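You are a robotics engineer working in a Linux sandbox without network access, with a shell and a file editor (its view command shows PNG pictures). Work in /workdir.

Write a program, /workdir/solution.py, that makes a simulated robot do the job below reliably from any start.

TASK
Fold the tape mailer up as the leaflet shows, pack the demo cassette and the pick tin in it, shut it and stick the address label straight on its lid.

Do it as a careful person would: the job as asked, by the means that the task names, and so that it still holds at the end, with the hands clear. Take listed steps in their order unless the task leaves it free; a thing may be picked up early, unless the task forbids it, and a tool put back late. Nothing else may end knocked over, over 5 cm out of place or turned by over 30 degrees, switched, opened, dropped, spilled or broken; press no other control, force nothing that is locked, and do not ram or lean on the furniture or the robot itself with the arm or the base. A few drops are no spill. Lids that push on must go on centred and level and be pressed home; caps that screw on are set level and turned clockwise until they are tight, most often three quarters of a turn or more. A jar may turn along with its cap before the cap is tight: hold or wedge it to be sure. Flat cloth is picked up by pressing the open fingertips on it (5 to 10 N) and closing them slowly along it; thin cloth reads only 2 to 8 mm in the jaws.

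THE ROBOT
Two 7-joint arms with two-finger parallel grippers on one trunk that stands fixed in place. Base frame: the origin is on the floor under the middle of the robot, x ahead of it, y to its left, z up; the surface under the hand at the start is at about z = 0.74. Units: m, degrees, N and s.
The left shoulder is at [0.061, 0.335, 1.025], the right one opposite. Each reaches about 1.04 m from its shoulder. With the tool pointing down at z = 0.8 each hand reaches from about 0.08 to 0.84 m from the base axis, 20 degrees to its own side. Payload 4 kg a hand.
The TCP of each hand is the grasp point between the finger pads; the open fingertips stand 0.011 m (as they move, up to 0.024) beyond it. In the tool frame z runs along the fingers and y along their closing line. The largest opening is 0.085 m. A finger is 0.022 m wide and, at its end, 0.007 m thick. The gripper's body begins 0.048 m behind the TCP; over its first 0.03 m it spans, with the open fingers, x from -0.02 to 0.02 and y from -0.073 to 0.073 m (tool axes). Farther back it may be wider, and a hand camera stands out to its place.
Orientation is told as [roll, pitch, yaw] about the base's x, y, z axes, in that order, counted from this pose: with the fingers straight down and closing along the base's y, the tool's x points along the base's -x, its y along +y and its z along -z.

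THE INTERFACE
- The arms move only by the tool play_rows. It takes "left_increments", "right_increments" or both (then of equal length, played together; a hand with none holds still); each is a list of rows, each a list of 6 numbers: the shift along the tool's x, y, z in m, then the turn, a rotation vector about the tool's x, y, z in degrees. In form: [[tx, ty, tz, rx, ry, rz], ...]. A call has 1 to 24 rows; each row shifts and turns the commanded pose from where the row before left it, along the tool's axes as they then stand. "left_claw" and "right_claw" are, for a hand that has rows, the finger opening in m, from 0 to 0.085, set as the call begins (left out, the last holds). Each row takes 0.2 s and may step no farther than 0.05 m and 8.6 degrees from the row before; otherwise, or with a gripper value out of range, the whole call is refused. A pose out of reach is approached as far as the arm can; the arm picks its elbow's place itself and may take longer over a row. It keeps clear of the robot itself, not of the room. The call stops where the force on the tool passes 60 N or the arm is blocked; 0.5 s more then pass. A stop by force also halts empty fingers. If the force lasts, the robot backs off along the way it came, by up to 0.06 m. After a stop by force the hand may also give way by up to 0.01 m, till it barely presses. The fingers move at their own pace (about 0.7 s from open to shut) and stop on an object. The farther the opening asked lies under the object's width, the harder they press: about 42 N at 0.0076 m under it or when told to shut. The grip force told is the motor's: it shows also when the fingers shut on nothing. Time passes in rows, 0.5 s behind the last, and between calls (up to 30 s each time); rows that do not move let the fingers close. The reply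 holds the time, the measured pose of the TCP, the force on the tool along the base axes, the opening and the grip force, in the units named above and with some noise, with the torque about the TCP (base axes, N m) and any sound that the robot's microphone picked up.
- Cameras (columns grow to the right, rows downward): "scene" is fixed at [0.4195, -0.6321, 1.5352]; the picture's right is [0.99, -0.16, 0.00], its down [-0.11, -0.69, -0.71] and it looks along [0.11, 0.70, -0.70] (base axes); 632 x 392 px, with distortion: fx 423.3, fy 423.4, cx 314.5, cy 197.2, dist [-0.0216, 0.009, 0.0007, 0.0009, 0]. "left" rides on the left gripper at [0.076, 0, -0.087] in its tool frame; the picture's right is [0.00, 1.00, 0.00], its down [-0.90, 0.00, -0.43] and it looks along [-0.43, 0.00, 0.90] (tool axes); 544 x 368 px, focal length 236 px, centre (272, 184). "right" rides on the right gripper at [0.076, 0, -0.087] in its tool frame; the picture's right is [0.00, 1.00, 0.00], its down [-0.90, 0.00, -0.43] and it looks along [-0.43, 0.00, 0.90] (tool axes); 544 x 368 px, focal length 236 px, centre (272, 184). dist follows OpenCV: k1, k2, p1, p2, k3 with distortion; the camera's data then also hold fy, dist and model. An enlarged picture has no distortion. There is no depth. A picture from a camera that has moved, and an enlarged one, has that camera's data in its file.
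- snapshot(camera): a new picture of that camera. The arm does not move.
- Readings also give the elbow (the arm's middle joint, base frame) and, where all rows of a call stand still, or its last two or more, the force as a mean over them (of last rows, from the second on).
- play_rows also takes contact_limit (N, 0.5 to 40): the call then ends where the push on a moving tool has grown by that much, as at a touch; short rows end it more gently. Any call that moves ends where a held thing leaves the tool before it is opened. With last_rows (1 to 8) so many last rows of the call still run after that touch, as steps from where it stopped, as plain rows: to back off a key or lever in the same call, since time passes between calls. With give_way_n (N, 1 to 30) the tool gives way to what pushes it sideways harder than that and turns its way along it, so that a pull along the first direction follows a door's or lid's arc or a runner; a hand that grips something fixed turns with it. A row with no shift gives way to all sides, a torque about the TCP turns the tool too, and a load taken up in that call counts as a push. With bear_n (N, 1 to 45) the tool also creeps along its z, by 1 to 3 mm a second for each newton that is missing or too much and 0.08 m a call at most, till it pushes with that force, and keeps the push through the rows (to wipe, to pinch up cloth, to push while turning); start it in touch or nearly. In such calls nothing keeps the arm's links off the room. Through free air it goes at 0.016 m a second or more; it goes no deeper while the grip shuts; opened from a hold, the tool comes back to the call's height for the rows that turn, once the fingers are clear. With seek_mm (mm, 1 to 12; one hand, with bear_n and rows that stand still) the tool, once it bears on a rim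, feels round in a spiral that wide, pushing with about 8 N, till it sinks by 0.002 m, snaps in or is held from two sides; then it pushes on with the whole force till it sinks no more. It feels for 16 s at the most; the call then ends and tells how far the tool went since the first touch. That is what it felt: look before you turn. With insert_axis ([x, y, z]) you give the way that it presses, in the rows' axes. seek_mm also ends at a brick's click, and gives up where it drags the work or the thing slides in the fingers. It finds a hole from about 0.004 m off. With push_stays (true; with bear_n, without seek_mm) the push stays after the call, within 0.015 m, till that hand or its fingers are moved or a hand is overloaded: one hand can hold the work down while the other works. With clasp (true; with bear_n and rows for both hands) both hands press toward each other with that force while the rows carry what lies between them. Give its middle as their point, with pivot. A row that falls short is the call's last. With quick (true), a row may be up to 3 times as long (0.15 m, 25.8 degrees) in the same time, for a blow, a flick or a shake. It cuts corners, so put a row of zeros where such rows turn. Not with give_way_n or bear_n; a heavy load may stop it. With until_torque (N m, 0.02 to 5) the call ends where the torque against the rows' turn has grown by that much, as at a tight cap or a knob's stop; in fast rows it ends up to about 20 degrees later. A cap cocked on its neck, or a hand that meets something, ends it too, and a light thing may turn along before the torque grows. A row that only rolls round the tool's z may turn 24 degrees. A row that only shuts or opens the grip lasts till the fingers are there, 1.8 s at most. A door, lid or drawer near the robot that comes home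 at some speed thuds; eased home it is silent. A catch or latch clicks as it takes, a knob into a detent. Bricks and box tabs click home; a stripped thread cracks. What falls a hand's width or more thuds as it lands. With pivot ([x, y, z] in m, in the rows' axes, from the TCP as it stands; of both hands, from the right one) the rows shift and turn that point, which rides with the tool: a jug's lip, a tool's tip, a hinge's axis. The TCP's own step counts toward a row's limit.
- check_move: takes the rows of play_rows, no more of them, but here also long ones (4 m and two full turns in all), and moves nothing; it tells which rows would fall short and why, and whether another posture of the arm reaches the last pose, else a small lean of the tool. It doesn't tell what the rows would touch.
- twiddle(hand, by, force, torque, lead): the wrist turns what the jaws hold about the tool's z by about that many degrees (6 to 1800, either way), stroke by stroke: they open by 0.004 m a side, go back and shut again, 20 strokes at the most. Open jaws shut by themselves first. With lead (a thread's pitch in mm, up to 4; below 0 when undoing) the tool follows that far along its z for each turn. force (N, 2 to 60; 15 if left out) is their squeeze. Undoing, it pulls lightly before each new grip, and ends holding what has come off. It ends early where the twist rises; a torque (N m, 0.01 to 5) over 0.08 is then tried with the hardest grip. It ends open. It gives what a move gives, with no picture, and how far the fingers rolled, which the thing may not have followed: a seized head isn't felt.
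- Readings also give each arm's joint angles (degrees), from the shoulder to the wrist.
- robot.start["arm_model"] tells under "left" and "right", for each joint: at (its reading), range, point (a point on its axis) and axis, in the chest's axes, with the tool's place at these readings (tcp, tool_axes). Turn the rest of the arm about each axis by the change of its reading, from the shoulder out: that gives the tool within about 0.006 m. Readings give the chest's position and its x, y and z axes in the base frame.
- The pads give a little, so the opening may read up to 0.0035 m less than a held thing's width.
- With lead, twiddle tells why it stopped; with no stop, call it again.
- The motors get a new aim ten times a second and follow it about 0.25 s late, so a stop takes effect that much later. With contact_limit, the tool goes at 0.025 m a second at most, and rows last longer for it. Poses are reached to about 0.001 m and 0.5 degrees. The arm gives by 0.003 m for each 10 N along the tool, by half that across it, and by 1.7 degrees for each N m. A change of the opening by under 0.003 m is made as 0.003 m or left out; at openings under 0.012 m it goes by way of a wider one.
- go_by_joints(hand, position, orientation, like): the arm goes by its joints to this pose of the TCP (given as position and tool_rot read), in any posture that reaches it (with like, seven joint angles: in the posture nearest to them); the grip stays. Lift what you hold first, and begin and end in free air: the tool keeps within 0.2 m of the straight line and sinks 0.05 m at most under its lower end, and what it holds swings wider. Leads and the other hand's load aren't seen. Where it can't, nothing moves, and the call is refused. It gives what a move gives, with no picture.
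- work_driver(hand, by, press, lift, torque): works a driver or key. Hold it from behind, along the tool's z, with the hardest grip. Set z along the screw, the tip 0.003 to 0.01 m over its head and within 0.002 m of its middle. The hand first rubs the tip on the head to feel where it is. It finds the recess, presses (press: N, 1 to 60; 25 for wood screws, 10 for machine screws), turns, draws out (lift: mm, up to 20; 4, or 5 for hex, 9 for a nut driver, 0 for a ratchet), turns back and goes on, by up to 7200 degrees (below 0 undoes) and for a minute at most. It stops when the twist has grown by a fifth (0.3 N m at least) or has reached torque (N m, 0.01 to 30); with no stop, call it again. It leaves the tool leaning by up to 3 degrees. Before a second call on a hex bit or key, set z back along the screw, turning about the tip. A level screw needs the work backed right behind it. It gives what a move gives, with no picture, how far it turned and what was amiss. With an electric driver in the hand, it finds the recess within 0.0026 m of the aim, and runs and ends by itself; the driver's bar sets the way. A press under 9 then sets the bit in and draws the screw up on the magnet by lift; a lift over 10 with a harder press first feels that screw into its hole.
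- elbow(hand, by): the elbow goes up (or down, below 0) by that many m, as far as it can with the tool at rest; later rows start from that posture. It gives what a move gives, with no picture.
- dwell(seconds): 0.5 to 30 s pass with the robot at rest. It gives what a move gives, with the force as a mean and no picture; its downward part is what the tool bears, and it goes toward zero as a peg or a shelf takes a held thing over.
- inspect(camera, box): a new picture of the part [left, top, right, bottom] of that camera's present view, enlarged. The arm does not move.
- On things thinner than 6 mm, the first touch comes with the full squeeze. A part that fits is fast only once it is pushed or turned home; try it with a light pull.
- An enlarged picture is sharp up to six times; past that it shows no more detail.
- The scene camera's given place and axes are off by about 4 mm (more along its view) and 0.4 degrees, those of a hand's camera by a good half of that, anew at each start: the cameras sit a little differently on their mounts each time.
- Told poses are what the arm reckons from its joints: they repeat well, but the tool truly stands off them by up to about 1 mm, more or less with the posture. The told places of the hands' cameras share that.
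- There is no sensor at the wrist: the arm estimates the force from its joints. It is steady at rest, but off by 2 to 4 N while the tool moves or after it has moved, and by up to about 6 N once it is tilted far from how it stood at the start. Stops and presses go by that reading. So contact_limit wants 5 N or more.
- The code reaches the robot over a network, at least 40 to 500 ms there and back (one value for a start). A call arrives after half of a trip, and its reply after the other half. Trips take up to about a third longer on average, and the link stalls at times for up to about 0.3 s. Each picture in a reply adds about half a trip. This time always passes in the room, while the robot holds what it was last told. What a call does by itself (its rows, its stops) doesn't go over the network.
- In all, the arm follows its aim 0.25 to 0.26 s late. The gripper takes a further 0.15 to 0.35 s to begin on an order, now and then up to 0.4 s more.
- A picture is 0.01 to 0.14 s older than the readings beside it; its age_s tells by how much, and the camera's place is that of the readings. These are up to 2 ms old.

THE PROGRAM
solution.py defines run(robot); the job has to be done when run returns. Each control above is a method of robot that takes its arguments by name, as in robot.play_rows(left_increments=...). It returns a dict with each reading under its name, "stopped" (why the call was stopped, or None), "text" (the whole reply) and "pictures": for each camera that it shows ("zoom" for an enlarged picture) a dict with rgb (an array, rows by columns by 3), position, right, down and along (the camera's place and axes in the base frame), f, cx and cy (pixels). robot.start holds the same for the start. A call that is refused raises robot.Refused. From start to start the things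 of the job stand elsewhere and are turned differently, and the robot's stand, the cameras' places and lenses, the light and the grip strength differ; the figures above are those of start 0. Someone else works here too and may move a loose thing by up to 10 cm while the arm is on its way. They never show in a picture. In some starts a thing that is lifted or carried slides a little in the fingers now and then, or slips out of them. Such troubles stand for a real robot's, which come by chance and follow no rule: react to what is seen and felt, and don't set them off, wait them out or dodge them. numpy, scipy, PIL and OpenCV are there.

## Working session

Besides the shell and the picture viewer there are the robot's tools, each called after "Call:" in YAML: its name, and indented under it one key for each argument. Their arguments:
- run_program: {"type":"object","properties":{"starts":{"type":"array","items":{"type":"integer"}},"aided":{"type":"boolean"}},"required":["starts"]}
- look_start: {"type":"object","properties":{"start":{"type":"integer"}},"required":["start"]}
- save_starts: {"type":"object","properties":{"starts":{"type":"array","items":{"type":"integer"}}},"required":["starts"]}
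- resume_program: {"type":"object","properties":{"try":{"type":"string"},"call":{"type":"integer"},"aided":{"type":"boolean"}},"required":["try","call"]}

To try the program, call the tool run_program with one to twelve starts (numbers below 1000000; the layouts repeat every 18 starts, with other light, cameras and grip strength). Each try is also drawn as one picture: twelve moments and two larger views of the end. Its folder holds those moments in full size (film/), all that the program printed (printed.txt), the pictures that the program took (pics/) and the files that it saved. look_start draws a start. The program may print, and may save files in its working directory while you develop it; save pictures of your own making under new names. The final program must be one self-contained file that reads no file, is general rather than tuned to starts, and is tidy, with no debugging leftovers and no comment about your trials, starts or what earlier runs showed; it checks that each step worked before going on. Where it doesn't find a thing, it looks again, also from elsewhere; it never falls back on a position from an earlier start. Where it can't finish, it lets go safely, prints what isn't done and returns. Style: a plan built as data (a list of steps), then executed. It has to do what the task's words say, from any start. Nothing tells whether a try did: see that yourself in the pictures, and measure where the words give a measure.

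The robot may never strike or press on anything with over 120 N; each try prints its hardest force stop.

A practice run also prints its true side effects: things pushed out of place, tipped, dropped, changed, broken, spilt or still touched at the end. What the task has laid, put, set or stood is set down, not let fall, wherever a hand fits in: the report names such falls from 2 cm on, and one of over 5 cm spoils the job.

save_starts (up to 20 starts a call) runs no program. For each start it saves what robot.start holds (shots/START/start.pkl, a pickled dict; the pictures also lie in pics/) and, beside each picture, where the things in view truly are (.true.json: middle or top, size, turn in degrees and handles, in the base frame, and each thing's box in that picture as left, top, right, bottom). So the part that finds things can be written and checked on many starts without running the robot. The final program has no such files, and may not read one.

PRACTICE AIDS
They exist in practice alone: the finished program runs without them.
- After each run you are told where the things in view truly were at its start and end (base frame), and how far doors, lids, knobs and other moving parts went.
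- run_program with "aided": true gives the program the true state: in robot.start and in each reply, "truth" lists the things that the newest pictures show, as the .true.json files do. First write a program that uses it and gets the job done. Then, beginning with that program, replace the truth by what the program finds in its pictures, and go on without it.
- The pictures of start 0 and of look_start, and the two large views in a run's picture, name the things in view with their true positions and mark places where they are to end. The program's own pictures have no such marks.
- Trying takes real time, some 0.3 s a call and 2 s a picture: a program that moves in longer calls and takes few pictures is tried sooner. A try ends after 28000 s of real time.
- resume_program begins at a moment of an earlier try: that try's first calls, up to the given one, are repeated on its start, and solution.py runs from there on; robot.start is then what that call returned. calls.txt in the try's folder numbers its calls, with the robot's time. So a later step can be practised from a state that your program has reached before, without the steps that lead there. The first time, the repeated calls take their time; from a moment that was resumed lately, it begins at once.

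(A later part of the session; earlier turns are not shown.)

```bash
cd /workdir/src; cat p2_vision.py
```

```text
# --------------------------------------------------------------------------------------- vision

def sample(image, pixels):
    """The image's values at pixels (column, row); 0 outside it."""
    flat = pixels.reshape(-1, 2)
    values = ndimage.map_coordinates(image, [flat[:, 1], flat[:, 0]], order=1, mode='constant', output=np.float32)
    return values.reshape(pixels.shape[:-1])


def table_tint(views):
    """The table's colour (logs of red and green over blue): the bluest large part of its middle."""
    xs, ys = np.arange(450, 720, 5), np.arange(-300, 300, 5)
    colours = np.stack([from_above(views, [view.colours[k] * view.seen for view in views], xs, ys, TABLE_HEIGHT)
                        for k in range(3)], axis=-1).reshape(-1, 3)
    logs = np.log(colours[colours.min(axis=1) > 70])
    tints = logs[:, :2] - logs[:, 2:]
    low, high = np.percentile(tints[:, 0], [10, 35])
    return np.median(tints[(tints[:, 0] >= low) & (tints[:, 0] <= high)], axis=0)


class View:
    """One picture of a hand's camera. mount is that camera's shift and turn on its seat."""

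    def __init__(self, hand, picture, mount, hidden_by):
        self.hand, self.mount = hand, mount
        self.centre = np.array(picture['position']) * 1000
        self.axes = np.array([picture['right'], picture['down'], picture['along']])
        self.focal, self.middle = picture['f'], np.array([picture['cx'], picture['cy']]) - 0.5
        self.size = picture['rgb'].shape[:2]
        self.colours = np.moveaxis(cv2.GaussianBlur(picture['rgb'].astype(np.float32), (0, 0), 0.6) + 2, 2, 0)
        robot = ndimage.binary_dilation(self.silhouette(hidden_by), iterations=4)
        self.seen = (~robot & (self.colours.max(axis=0) > 32)).astype(np.float32)

    def balance(self, tint):
        """Tell the colours against the table's."""
        red, green, blue = self.colours / np.exp([*tint, 0]).astype(np.float32)[:, None, None]
        self.warm = np.log(red / blue) / 0.6           # 0 on the table, 1 on card and wood
        self.orange = np.log(red / green) / 0.27       # 1 on card and wood, 2 on the tin
        greyish = (np.abs(self.warm) < 0.2) & (self.seen > 0)
        usual = min(np.percentile(blue[greyish], 60), 205) if greyish.any() else 160
        self.pale = blue / usual                       # 1 on the table, over 1.2 on white paper
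        self.excess = (red - blue) / usual             # 0 on the table, whatever its shade
        self.card = np.clip((self.warm - 0.55) / 0.2, -1, 1) * self.seen
        return self

    def in_camera(self, points, mount=None):
        mount = self.mount if mount is None else mount
        local = (points - self.centre) @ self.axes.T - mount[:3]
        return local + np.cross(local, np.radians(mount[3:]))

    def project(self, points, mount=None):
        local = self.in_camera(points, mount)
        return self.middle + self.focal * local[..., :2] / np.maximum(local[..., 2:], 5)

    def silhouette(self, pieces, scale=1):
        mask = np.zeros([int(n * scale) for n in self.size], np.uint8)
        for piece in pieces:
            piece = piece[self.in_camera(piece)[:, 2] > 15]
            if len(piece) > 2:
                pixels = ((self.project(piece) + 0.5) * scale - 0.5) * 8
                cv2.fillConvexPoly(mask, cv2.convexHull(np.round(pixels).astype(np.int32)), 1, shift=3)
        return mask


def looks_like_card(view):
    return view.card


def looks_like_table(view):
    grey = (np.abs(view.warm) < 0.2) & (np.abs(view.orange) < 0.45) & (view.pale > 0.6) & (view.pale < 1.28)
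    return ndimage.binary_opening(grey & (view.seen > 0), iterations=2).astype(np.float32)


def looks_orange(view):
    """More orange than card or wood; where red is washed out, than the wood in the same light."""
    washed = (view.colours[0] > 240) & (view.warm > 0.4)
    wood = np.percentile(view.orange[washed], 25) if washed.any() else 1
    least = np.interp(view.colours[0], [215, 245], [1.3, np.clip(wood + 0.35, 0.6, 1.3)])
    return (np.clip((view.orange - least) / 0.2, -1, 1) * view.seen).astype(np.float32)


def looks_pale(view):
    return np.clip((view.pale - 1.12) / 0.08, -1, 1) * view.seen


def from_above(views, images, xs, ys, z):
    """Each view's image laid on the level grid xs by ys at height z."""
    grid = np.stack(np.meshgrid(xs, ys, [z], indexing='ij'), axis=-1)[:, :, 0]
    return np.array([sample(image, view.project(grid)) for view, image in zip(views, images)])


def mean_from_above(views, looks, xs, ys, z):
    """How each cell of a level grid looks, over the views that see it, and how many do."""
    seen = from_above(views, [view.seen for view in views], xs, ys, z).sum(axis=0)
    return from_above(views, [looks(view) for view in views], xs, ys, z).sum(axis=0) / np.maximum(seen, 1), seen


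def find_flat(views, looks, outlines, heights, area, cell, yaws):
    """The best place for a flat shape that looks so while its surroundings do not: (frame, contrast)."""
    radius = int(max(np.linalg.norm(outline, axis=1).max() for outline in outlines) / cell) + 5
    xs, ys = (np.arange(low - radius * cell, high + (radius + 1) * cell, cell) for low, high in area)
    templates = []
    for yaw in yaws:
        inside = np.zeros((2 * radius + 1,) * 2, np.uint8)
        for outline in outlines:
            corners = outline @ Frame(0, 0, 0, yaw).axes[:2, :2].T / cell + radius
            cv2.fillConvexPoly(inside, np.round(corners[:, ::-1] * 8).astype(np.int32), 1, shift=3)
        ring = ndimage.binary_dilation(inside, iterations=4) & (inside == 0)
        templates.append((inside / inside.sum() - ring / ring.sum()).astype(np.float32) / 2)
    best = (None, -np.inf)
    for z in heights:
        evidence = mean_from_above(views, looks, xs, ys, z)[0]
        for yaw, template in zip(yaws, templates):
            _, contrast, _, (j, i) = cv2.minMaxLoc(cv2.matchTemplate(evidence, template, cv2.TM_CCORR))
            if contrast > best[1]:
                best = (Frame(xs[i + radius], ys[j + radius], z, yaw), contrast)
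    return best


def fit_top(views, looks, size, frame, slack=3.0):
    """Settle a rectangle of this size on the edges of what looks so: (frame, contrast)."""
    images = [cv2.GaussianBlur(looks(view), (0, 0), 0.8) for view in views]
    points, ways = along_outline(rectangle(*size), 2.5)
    out = ways[:, ::-1] * (1, -1)
    bands = np.pad([points + out * d for d in (-3.5, -1.5, 1.5, 3.5)], ((0, 0), (0, 0), (0, 1)))

    def contrast(values):
        world = Frame(*values).points(bands)
        steps = [sample(image, view.project(world)) for view, image in zip(views, images)]
        seen = sum(sample(view.seen, view.project(world)).mean() for view in views)
        return sum(step[:2].mean() - step[2:].mean() for step in steps) / (2 * max(seen, 0.7))

    start = np.array([*frame.origin, frame.yaw])
    found = optimize.minimize(lambda v: 0.01 * ((v[2] - start[2]) / slack) ** 2 - contrast(v), start, method='Nelder-Mead',
                              options={'initial_simplex': start + np.vstack([np.zeros(4), 3 * np.eye(4)]), 'xatol': 0.1})
    return Frame(*found.x), contrast(found.x)


def plain_top(view, size, frame):
    """Where a top of any one colour lies that is expected at about this frame; None if none is there."""
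    rim = np.pad(along_outline(rectangle(*np.subtract(size, 4)), 4)[0], ((0, 0), (0, 1)))
    unlike = np.linalg.norm([channel - np.median(sample(channel, view.project(frame.points(rim * 0.9))))
                             for channel in np.log(view.colours)], axis=0)
    alike = (np.clip((0.24 - unlike) / 0.1, -1, 1) * view.seen).astype(np.float32)
    top, contrast = fit_top([view], lambda _: alike, size, frame, 0.3)
    return top if contrast > 0.3 and sample(alike, view.project(top.points(rim))).mean() > 0.4 else None


def outlined(view, size, frame):
    """The share of a rectangle's outline along which the picture shows an edge, in light or shade."""
    points, ways = along_outline(rectangle(*size), 3)
    inner, outer = (view.project(frame.points(np.pad(points + ways[:, ::-1] * (d, -d), ((0, 0), (0, 1))))) for d in (-2, 3))
    return np.mean(np.linalg.norm([sample(logs, inner) - sample(logs, outer) for logs in np.log(view.colours)], axis=0) > 0.12)


Thing = namedtuple('Thing', 'name looks size height')
TIN = Thing('pick tin', looks_orange, (58, 40), 18)
CASSETTE = Thing('cassette', looks_pale, (97, 17), 70)       # it is known by the white part of its spine
LABEL = Thing('address label', looks_pale, (80, 56), 76)     # on its feeder
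BOARD = 11


def find_thing(views, thing, table, near, span):
    """The frame of a thing's top, on the table or on the wooden board: (frame, contrast)."""
    area = [(middle - span, middle + span) for middle in near[:2]]
    heights = table + thing.height + np.array([0] if thing is LABEL else [0, BOARD])
    top = find_flat(views, thing.looks, [rectangle(*thing.size)], heights, area, 3, range(0, 180, 6))[0]
    if thing is not LABEL:
        ring = np.pad(along_outline(rectangle(*np.add(thing.size, 22)), 4)[0], ((0, 0), (0, 1)), constant_values=-thing.height)
        wooden = sum(sample(view.seen * (view.warm > 0.5), view.project(top.points(ring))).sum() for view in views)
        bare = sum(sample(looks_like_table(view), view.project(top.points(ring))).sum() for view in views)
        top.origin[2] = heights[int(wooden > bare)]
    return fit_top(views, thing.looks, thing.size, top, 3 if thing is LABEL else 0.3)


def unpack(values):
    return Frame(*values[:4]), dict(zip(HINGES, values[4:]))


def pack(frame, folds):
    return np.array([*frame.origin, frame.yaw, *(folds[name] for name in HINGES)], float)


def cover_card(views, values, options):
    """Try each option (a place in values, changes to it) and keep what covers most card and least else."""
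    images = [cv2.resize(view.card, None, fx=0.5, fy=0.5, interpolation=cv2.INTER_AREA) for view in views]

    def cover(trial):
        pieces = mailer_pieces(*unpack(trial))
        return sum(image[view.silhouette(pieces, 0.5) > 0].sum() for view, image in zip(views, images))

    for place, changes in options:
        trials = values + np.outer([0, *changes], np.arange(len(values)) == place)
        values = max(trials, key=lambda trial: cover(trial) - 0.3 * abs(trial - values)[place] - 20 * (trial != values)[place])
    return values


def match_edges(view, values, window):
    """Pair the model's outline with the card's edges: (rim points, their faces, normals, edge pixels, tried)."""
    frame, folds = unpack(values)
    points, ways, normals = mailer_rims(frame, folds)
    pixels = view.project(points)
    across = (view.project(points + ways) - pixels)[:, ::-1] * (1, -1)
    across /= np.linalg.norm(across, axis=1, keepdims=True) + 1e-9
    mask = view.silhouette(mailer_pieces(frame, folds), 4)

    def covered(at):
        return sample(mask, (at + 0.5) * 4 - 0.5) > 0.5

    across *= np.where(covered(pixels + 3.5 * across), -1, 1)[:, None]
    faces = np.sign(np.sum((view.project(points + normals) - pixels) * across, axis=1)) * CARD / 2
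    pixels = view.project(points + normals * faces[:, None])
    outer = ~covered(pixels + 0.5 * across) & ~covered(pixels + 4 * across) & covered(pixels - 3.5 * across)
    outer &= (sample(view.seen, pixels + 3 * across) > 0.9) & (sample(view.seen, pixels - 3 * across) > 0.9)
    chosen = np.flatnonzero(outer)
    offsets = np.arange(-window - 3, window + 3.1, 0.5)
    lines = pixels[chosen, None] + offsets[:, None] * across[chosen, None]
    warm, excess, seen = (sample(image, lines) for image in (view.warm, view.excess, view.seen))
    inside, outside = warm[:, :-12], warm[:, 12:]
    edge = (inside > 0.7) & (outside < 0.4) & (warm[:, 6:-6] >= 0.5) & (warm[:, 7:-5] < 0.5)
    edge &= (seen[:, :-12] > 0.9) & (seen[:, 12:] > 0.9)
    nearest = np.argmin(np.where(edge, np.abs(offsets[6:-6]), np.inf), axis=1)
    rows = np.flatnonzero(edge.any(axis=1))
    span = nearest[rows, None] + np.arange(13)
    ramp = excess[rows[:, None], span]
    ramp = np.clip((ramp - ramp[:, -1:]) / np.maximum(ramp[:, :1] - ramp[:, -1:], 0.02), 0, 1)
    found = offsets[span[:, 0]] + 0.5 * (ramp.sum(axis=1) - 0.5)
    chosen, tried = chosen[rows], len(chosen)
    return chosen, faces[chosen], across[chosen], pixels[chosen] + found[:, None] * across[chosen], tried


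def fit_mailer(views, values, spread, mounts=None):
    """Fit the model to the card's edges. Each value is held near its start by its spread; with
    mounts, the cameras' seats are fitted too. Gives the values, their doubt, and how many edges agree."""
    n, hands = len(values), list(mounts or ())
    start = np.concatenate([values] + [np.zeros(6) for _ in hands] + [np.zeros(len(views))])
    spread = np.concatenate([spread] + [[2.5] * 3 + [0.3] * 3 for _ in hands] + [np.full(len(views), 0.15)])
    now = start.copy()

    def misfit(trial, matches):
        points, _, normals = mailer_rims(*unpack(trial[:n]))
        parts = []
        for view, swell, (chosen, faces, across, edges, _) in zip(views, trial[-len(views):], matches):
            mount = trial[n + 6 * hands.index(view.hand):][:6] if hands else None
            pixels = view.project(points[chosen] + normals[chosen] * faces[:, None], mount)
            parts.append(np.sum((pixels - edges) * across, axis=1) + swell)
        return np.concatenate(parts)

    for window in (12, 8, 5, 3, 3):
        matches = [match_edges(view, now[:n], window) for view in views]
        errors = misfit(now, matches)
        slopes = np.column_stack([misfit(now + step, matches) - errors for step in np.eye(len(now)) * 0.05]) / 0.05
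        change = np.zeros(len(now))
        for _ in range(6):
            weights = 0.3 / (1 + ((errors + slopes @ change) / (window / 4)) ** 2) ** 2
            normal = slopes.T @ (slopes * weights[:, None]) + np.diag(spread ** -2.0)
            change = -np.linalg.solve(normal, slopes.T @ (weights * errors) + (now - start) / spread ** 2)
        now += change
        for k, hand in enumerate(hands):
            mounts[hand][:] = now[n + 6 * k:][:6]
    agreeing = int(np.sum(np.abs(misfit(now, matches)) < 1.2))
    return now[:n], np.sqrt(np.diag(np.linalg.inv(normal)))[:n], agreeing / max(sum(match[-1] for match in matches), 1)
```

```bash
cd /workdir/src; cat p3_arms.py p4_room.py
```

```text
# ----------------------------------------------------------------------------------------- arms

def swing(a, b):
    return Rotation.from_matrix(a.axes.T @ b.axes).as_rotvec()


def between(a, b, count):
    shares = np.arange(1, count + 1)[:, None] / count
    turns = Rotation.from_rotvec(shares * swing(a, b)).as_matrix()
    return [Pose(at, a.axes @ part) for at, part in zip(a.at + shares * (b.at - a.at), turns)]


def within_reach(hand, pose):
    """The pose, shifted level toward the shoulder or away from it if the arm cannot reach it."""
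    arm = pose.backed(WRIST).at - SHOULDER[hand]
    outward = np.hypot(*arm[:2])
    limits = np.sqrt(np.maximum(np.square(REACH) - arm[2] ** 2, 0))
    return pose.shifted(arm * (1, 1, 0) * (np.clip(outward, *limits) / outward - 1))


class Hands:
    """Both hands, moved along poses that are given in `frame`."""

    def __init__(self, frame, aim):
        self.frame, self.aim = frame, dict(aim)
        self.gap = dict.fromkeys(SIDE, 0)
        self.pressing, self.gripping, self.clicked = {}, set(), False

    def rows(self, paths, step, degrees):
        """The paths cut into rows; the hands reach their poses together, and a shorter path waits at its end."""
        rows = {hand: [self.aim[hand]] for hand in paths}
        for k in range(max(map(len, paths.values()))):
            legs = {hand: (rows[hand][-1], path[min(k, len(path) - 1)]) for hand, path in paths.items()}
            needed = max(max(np.linalg.norm(b.at - a.at) / step, np.degrees(np.linalg.norm(swing(a, b))) / degrees)
                         for a, b in legs.values())
            for hand, leg in legs.items():
                rows[hand] += between(*leg, max(1, int(np.ceil(needed - 1e-6))))
        return {hand: poses[1:] for hand, poses in rows.items()}

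    def move(self, paths, gaps=None, step=30):
        gaps = gaps or {}
        self.gap.update(gaps)
        self.gripping -= set(gaps)
        for hand in paths:
            self.pressing.pop(hand, None)
        self.follow({hand: [self.frame.pose(pose) for pose in path] for hand, path in paths.items()}, gaps, step)

    def go(self, hand, *path, gap=None, step=30):
        self.move({hand: path}, None if gap is None else {hand: gap}, step)

    def here(self, hand):
        return self.frame.local(self.aim[hand])

    def jaws(self, hand, gap):
        self.go(hand, self.here(hand), gap=gap)

    def pinch(self, hand, thinnest, thickest):
        self.jaws(hand, 0)
        self.gripping.add(hand)
        self.expect_width(hand, thinnest, thickest)

    def press(self, hand, pose, depth, creep=0.0, step=8):
        """Aim under a surface and stay there. A pressing tip creeps away from the shoulder, so aim short."""
        relaxed, target = self.aim[hand], self.frame.pose(pose)
        inward = unit((SHOULDER[hand] - target.at) * (1, 1, 0))
        pressed = target.shifted((inward * creep - Z) * depth)
        self.follow({hand: [pressed]}, {}, step)
        self.pressing[hand] = (relaxed, pressed)

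    def hold(self, hand, pose, force):
        """Press with about this force, so that no push is left along the surface."""
        free = self.force(hand)
        self.press(hand, pose, force / 1.4, creep=0.4)
        relaxed, pressed = self.pressing[hand]
        excess = self.force(hand) - free - Z * force
        inward = unit((SHOULDER[hand] - pressed.at) * (1, 1, 0))
        pressed = pressed.shifted(np.clip(0.6 * excess - 0.24 * excess[2] * inward, -7, 7))
        self.follow({hand: [pressed]}, {}, 8)
        self.pressing[hand] = (relaxed, pressed)

    def bear(self, hand, pose, depth):
        """Aim under a pose, and tell how far the hand sinks below it."""
        self.go(hand, *[pose.shifted(Z * -depth)] * 2, step=10)
        return depth - self.give(hand)[2]

    def relax(self, hand):
        if hand in self.pressing:
            self.follow({hand: [self.pressing.pop(hand)[0]]}, {}, 12)

    def let_go(self, hand, back=60):
        """Take the load off, open if the jaws hold something, and back away along the fingers."""
        self.relax(hand)
        if hand in self.gripping or self.gap[hand]:
            self.jaws(hand, min(85, round(self.width(hand)) + 22))
        self.go(hand, self.here(hand).backed(back), self.here(hand).backed(back, 30), step=40)


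class Arms(Hands):
    """The real hands."""

    def __init__(self, robot):
        self.robot, self.reading = robot, robot.start
        super().__init__(BASE, {hand: self.measured(hand) for hand in SIDE})

    def measured(self, hand):
        axes = Rotation.from_euler('xyz', self.reading[f'{hand}_tool_rot'], degrees=True).as_matrix() * (-1, 1, -1)
        return Pose(np.array(self.reading[f'{hand}_position']) * 1000, axes)

    def width(self, hand):
        return self.reading[f'{hand}_finger_gap'] * 1000

    def force(self, hand):
        return np.array(self.reading[f'{hand}_force'])

    def give(self, hand):
        """How far the hand is held off its aim."""
        return (self.measured(hand).at - self.aim[hand].at) @ self.frame.axes

    def is_loaded(self, hand):
        return np.linalg.norm(self.give(hand)) > 2.1

    def expect_width(self, hand, thinnest, thickest):
        if not thinnest <= self.width(hand) <= thickest:
            raise Failed(f'the {hand} jaws read {self.width(hand):.1f} mm')

    def take_stock(self, hands=SIDE):
        self.aim.update({hand: self.measured(hand) for hand in hands})

    def note(self, reply):
        self.reading = reply
        self.clicked |= 'click' in reply['text']
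        return reply

    def wait(self, seconds):
        self.note(self.robot.dwell(seconds=seconds))

    def raise_elbow(self, hand):
        """An elbow that hangs inward is in the other arm's way."""
        ahead, elbow = self.aim[hand].backed(WRIST).at - SHOULDER[hand], np.array(self.reading[f'{hand}_elbow']) * 1000
        if (elbow - SHOULDER[hand]) @ unit(np.cross(ahead, Z)) * SIDE[hand] > 30:
            self.note(self.robot.elbow(hand=hand, by=0.15))

    def turn_shoulder_forward(self, hand):
        """An arm can stand the same way with its first joint turned half round, where it soon meets its stop."""
        if abs(self.reading[f'{hand}_joint angles'][0]) > 100:
            self.follow({hand: [self.aim[hand].shifted(Z * (TABLE_HEIGHT + 320 - self.aim[hand].at[2]))]}, {}, 45)
            first, second, third, *rest = self.reading[f'{hand}_joint angles']
            with contextlib.suppress(self.robot.Refused):
                self.note(self.robot.go_by_joints(hand=hand, position=list(self.reading[f'{hand}_position']),
                                                  orientation=list(self.reading[f'{hand}_tool_rot']),
                                                  like=[wrap(first + 180), -second, wrap(third + 180), *rest]))
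                self.take_stock()

    def follow(self, paths, gaps, step):
        rows = self.rows({hand: [within_reach(hand, pose) for pose in path] for hand, path in paths.items()}, step, 8.4)
        for first in range(0, len(next(iter(rows.values()))), 24):
            order = {f'{hand}_claw': gap / 1000 for hand, gap in gaps.items()}
            for hand, poses in rows.items():
                poses = [self.aim[hand]] + poses[first:first + 24]
                order[f'{hand}_increments'] = [[*((b.at - a.at) @ a.axes / 1000).tolist(), *np.degrees(swing(a, b)).tolist()]
                                               for a, b in zip(poses, poses[1:])]
                self.aim[hand] = poses[-1]
            reply = self.note(self.robot.play_rows(**order))
            stopped = reply['stopped'] or ''.join(re.findall('out of reach.*', reply['text'])[:1])
            if stopped:
                played = first + self.recover(stopped)
                rest = {hand: poses[played:] for hand, poses in rows.items() if poses[played:]}
                return self.follow(rest, gaps, min(1.3 * step, 48)) if rest else None

    def recover(self, stopped):
        """Take up the hold again after a harmless stop, and tell how many rows are behind."""
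        self.take_stock()
        short = re.search(r'short by ([\d.]+) m and ([\d.]+) degrees', stopped)
        if 'held thing' not in stopped and not (short and float(short[1]) < 0.02 and float(short[2]) < 8):
            raise Failed(stopped)
        for hand, (_, pressed) in self.pressing.items():
            if np.linalg.norm(self.force(hand)) > 12:
                self.aim[hand] = pressed
            self.follow({hand: [pressed]}, {}, 8)
        return int(re.search(r'row (\d+)', stopped)[1]) - (not short)


class Rehearsal(Hands):
    """Hands that only note where some motions take them, in the mailer's frame."""

    def __init__(self, motions, folds, aim):
        super().__init__(BASE, aim)
        self.moments, self.poses = [], []
        for motion in filter(callable, motions):
            motion(self, folds)
        self.card = underside(mailer_rims(BASE, folds)[0], 12)
        self.swept = underside(np.vstack([hand_cloud(gap) @ pose.axes.T + pose.at for pose, gap in self.poses]))

    def width(self, hand):
        return self.gap[hand]

    def give(self, hand):
        return np.zeros(3)

    force = give

    def is_loaded(self, hand):
        return True

    def expect_width(self, hand, thinnest, thickest):
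        self.gap[hand] = round((thinnest + thickest) / 2)

    def wait(self, seconds):
        pass

    raise_elbow = wait

    def press(self, hand, pose, *_, **__):
        super().press(hand, pose, 0)

    hold = press

    def bear(self, hand, pose, depth):
        return super().bear(hand, pose, 0)

    def follow(self, paths, gaps, step):
        rows = self.rows(paths, 35, 20)
        for poses in zip(*rows.values()):
            for hand, pose in zip(rows, poses):
                self.aim[hand] = pose
                self.poses.append((pose, self.gap[hand]))
            self.moments.append({hand: (self.aim[hand], self.gap[hand]) for hand in SIDE})

    def wrists(self, hand):
        """The wrist's places and the camera's directions."""
        poses = [moment[hand][0] for moment in self.moments]
        return np.array([pose.backed(WRIST).at for pose in poses]), np.array([pose.axes[:, 0] for pose in poses])

    def abreast(self, mailer):
        """How far the left wrist stays to the left of the right one."""
        return ((self.wrists('left')[0] - self.wrists('right')[0]) @ mailer.axes[1]).min()

    def apart(self):
        """The least distance between the hands, as far as it is small."""
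        least = 60
        for (left, left_gap), (right, right_gap) in (moment.values() for moment in self.moments):
            cloud = (hand_cloud(right_gap) @ right.axes.T + right.at - left.at) @ left.axes
            least = min(least, hand_tree(left_gap).query(cloud, distance_upper_bound=least)[0].min())
        return least


# ----------------------------------------------------------------------------------------- room

def dread(margin, scale):
    """A cost that is 1 at no margin and fades as the margin grows."""
    return np.exp(np.minimum(-margin / scale, 0)) + np.maximum(-margin / scale, 0)


def underside(cloud, cell=10):
    """The lowest points of a cloud, which are all that can meet things that stand on the table."""
    cloud = cloud[cloud[:, 2] < Room.ZS[-1]]
    return thinned(cloud[np.argsort(cloud[:, 2])], (cell, cell, np.inf))


class Room:
    """Where the table ends, and how far it is from anywhere to what stands on it."""

    CELL = 6
    XS, YS, ZS = np.arange(0, 1200, CELL), np.arange(-810, 810, CELL), np.arange(0, 330, CELL)

    def __init__(self, views, mailer, boxes):
        """boxes: (frame of the top, size) of the tall things that were made out."""
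        self.table = mailer.origin[2]
        table, seen = mean_from_above(views, looks_like_table, self.XS, self.YS, self.table)
        wooden = mean_from_above(views, looks_like_card, self.XS, self.YS, self.table)[0] > 0
        blank = self.covered([mailer.points(np.pad(panel.outline, ((0, 0), (0, 1)))) for panel in PANELS.values()])
        blank = ndimage.binary_dilation(blank, iterations=2)
        known = (seen > 0.9) & ~blank
        ahead = np.abs(self.YS) < 300
        share = (table * known)[:, ahead].sum(axis=1) / np.maximum(known[:, ahead].sum(axis=1), 1)
        rise = np.convolve(share, [1] * 6 + [-1] * 6, 'same')
        self.edge = self.XS[np.argmax(np.where((self.XS > 180) & (self.XS < mailer.origin[0]), rise, -9))] - self.CELL / 2
        taken = ndimage.binary_opening(known & (table < 0.3) & (self.XS > self.edge + 12)[:, None], iterations=1)
        taken |= ndimage.binary_dilation(taken, np.ones((5, 5))) & blank
        tall = ndimage.binary_fill_holes(np.pad(taken & ~wooden, ((0, 1), (0, 0)), constant_values=True))[:-1]
        heights = np.maximum(2 * self.CELL * ndimage.distance_transform_edt(tall), 24 * taken)
        for top, size in boxes:
            outline = top.points(np.pad(rectangle(*size), ((0, 0), (0, 1))))
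            heights = np.maximum(heights, self.covered([outline]) * (top.origin[2] - self.table + 3))
        free = heights[:, :, None] <= self.ZS
        outside, inside = ndimage.distance_transform_edt(free), ndimage.distance_transform_edt(~free)
        self.distance = np.where(free, outside - 0.5, 0.5 - inside).astype(np.float32) * self.CELL

    def covered(self, outlines):
        mask = np.zeros((len(self.XS), len(self.YS)), np.uint8)
        for outline in outlines:
            cells = (outline[:, 1::-1] - (self.YS[0], self.XS[0])) / self.CELL
            cv2.fillConvexPoly(mask, np.round(cells * 8).astype(np.int32), 1, shift=3)
        return mask

    def clearance(self, cloud, yaw, xs, ys):
        """How near a cloud comes to anything, with its frame turned by yaw and set at each of xs by ys."""
        x, y, z = (cloud @ Frame(0, 0, 0, yaw).axes.T).T
        i, j, k = (np.clip(np.round((values - grid[0]) / self.CELL), 0, len(grid) - 1).astype(int) for values, grid in
                   ((np.add.outer(xs, x), self.XS), (np.add.outer(ys, y), self.YS), (z, self.ZS)))
        return self.distance[i[:, None], j[None], k].min(axis=2)

    def reach(self, hand, wrists, cameras, yaw, xs, ys):
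        axes = Frame(0, 0, 0, yaw).axes
        origins = np.stack(np.meshgrid(xs, ys, [self.table], indexing='ij'), axis=-1)
        return reach_margin(hand, wrists @ axes.T + origins, cameras @ axes.T).min(axis=2)

    def costs(self, rehearsal, yaws, xs, ys):
        """How awkward a rehearsed motion is with the mailer at each of yaws by xs by ys."""
        hands = rehearsal.swept
        footing = np.vstack([hands[hands[:, 2] < 5], block((-85, 85), (-50, 50), [0])])
        wrists = {hand: rehearsal.wrists(hand) for hand in SIDE}
        costs = []
        for yaw in yaws:
            around = self.clearance(rehearsal.card, yaw, xs, ys)
            cost = dread(self.clearance(hands, yaw, xs, ys) - 6, 8) + dread(around - 4, 6) + 0.3 * dread(around, 50)
            cost += dread((footing @ level(-yaw)).min() + np.array(xs)[:, None] - self.edge - 6, 7)
            costs.append(cost + sum(dread(self.reach(hand, *wrists[hand], yaw, xs, ys), 14) for hand in SIDE))
        return np.array(costs)

    def route(self, start, goal, card, grip):
        """Frames along which the mailer can slide from start to goal, held at the point grip."""
        ends = np.array([[start.yaw, *start.origin[:2]], [start.yaw + wrap(goal.yaw - start.yaw), *goal.origin[:2]]])
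        first = ends[0].copy()

        def clearance(place):
            return self.clearance(card, place[0], place[1:2], place[2:]).item()

        if clearance(first) < 8:          # something may rest on the card's edge: draw it straight out
            ends[0] = max((first + np.roll(level(way), 1) * 26 for way in range(0, 360, 15)), key=clearance)
        path = np.linspace(*ends, 25)
        path = np.vstack([first, path if min(map(clearance, path)) > 14 else self.way_round(ends, card, grip)])
        travel = np.cumsum(np.linalg.norm(np.diff(path, axis=0, prepend=path[:1]) * (3, 1, 1), axis=1))
        marks = np.linspace(0, travel[-1], int(travel[-1] / 18) + 2)
        return [Frame(x, y, self.table, yaw) for yaw, x, y in zip(*(np.interp(marks, travel, part) for part in path.T))]

    def way_round(self, ends, card, grip):
        grids = ends[0, 0] + np.arange(-270, 271, 6), np.arange(330, 790, 10), np.arange(-280, 340, 10)
        yaws, xs, ys = grids
        costs = []
        for yaw in yaws[:60]:
            nearest = (card @ Frame(0, 0, 0, yaw).axes[0]).min() + xs[:, None]
            reach = np.max([self.reach(hand, [grip + Z * 333], level(-yaw), yaw, xs, ys) for hand in SIDE], axis=0)
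            costs.append(1 + 40 * dread(self.clearance(card, yaw, xs, ys) - 4, 6) + np.maximum(self.edge - nearest, 0) / 60
                         + 20 * (dread(xs[:, None] - self.edge - 30, 12) + dread(nearest - 170, 12) + dread(reach, 10)))
        costs = np.array(costs)[np.arange(len(yaws)) % 60]
        nodes = np.arange(costs.size).reshape(costs.shape)
        links = []
        for step in list(itertools.product((-1, 0, 1), repeat=3))[14:]:
            a, b = (tuple(slice(max(0, -s * d), n - max(0, s * d)) for d, n in zip(step, costs.shape)) for s in (1, -1))
            links.append([((costs[a] + costs[b]) * np.linalg.norm(np.multiply(step, (15, 10, 10)))), nodes[a], nodes[b]])
        weights, a, b = (np.concatenate([part.ravel() for part in parts]) for parts in zip(*links))

        def node(place):
            return nodes[tuple(np.abs(grid - value).argmin() for grid, value in zip(grids, place))]

        lengths, before = sparse.csgraph.dijkstra(sparse.csr_matrix((weights, (a, b)), (costs.size,) * 2), directed=False,
                                                  indices=node(ends[0]), return_predecessors=True)
        goal = min((ends[1] + (turns, 0, 0) for turns in (-360, 0, 360) if yaws[0] <= ends[1, 0] + turns <= yaws[-1]),
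                   key=lambda place: lengths[node(place)])
        chain = [node(goal)]
        while before[chain[-1]] >= 0:
            chain.append(before[chain[-1]])
        path = np.column_stack([grid[index] for grid, index in zip(grids, np.unravel_index(chain[::-1], costs.shape))])
        return np.vstack([ends[0], ndimage.gaussian_filter1d(path, 1.2, axis=0, mode='nearest')[1:-1], goal])
```

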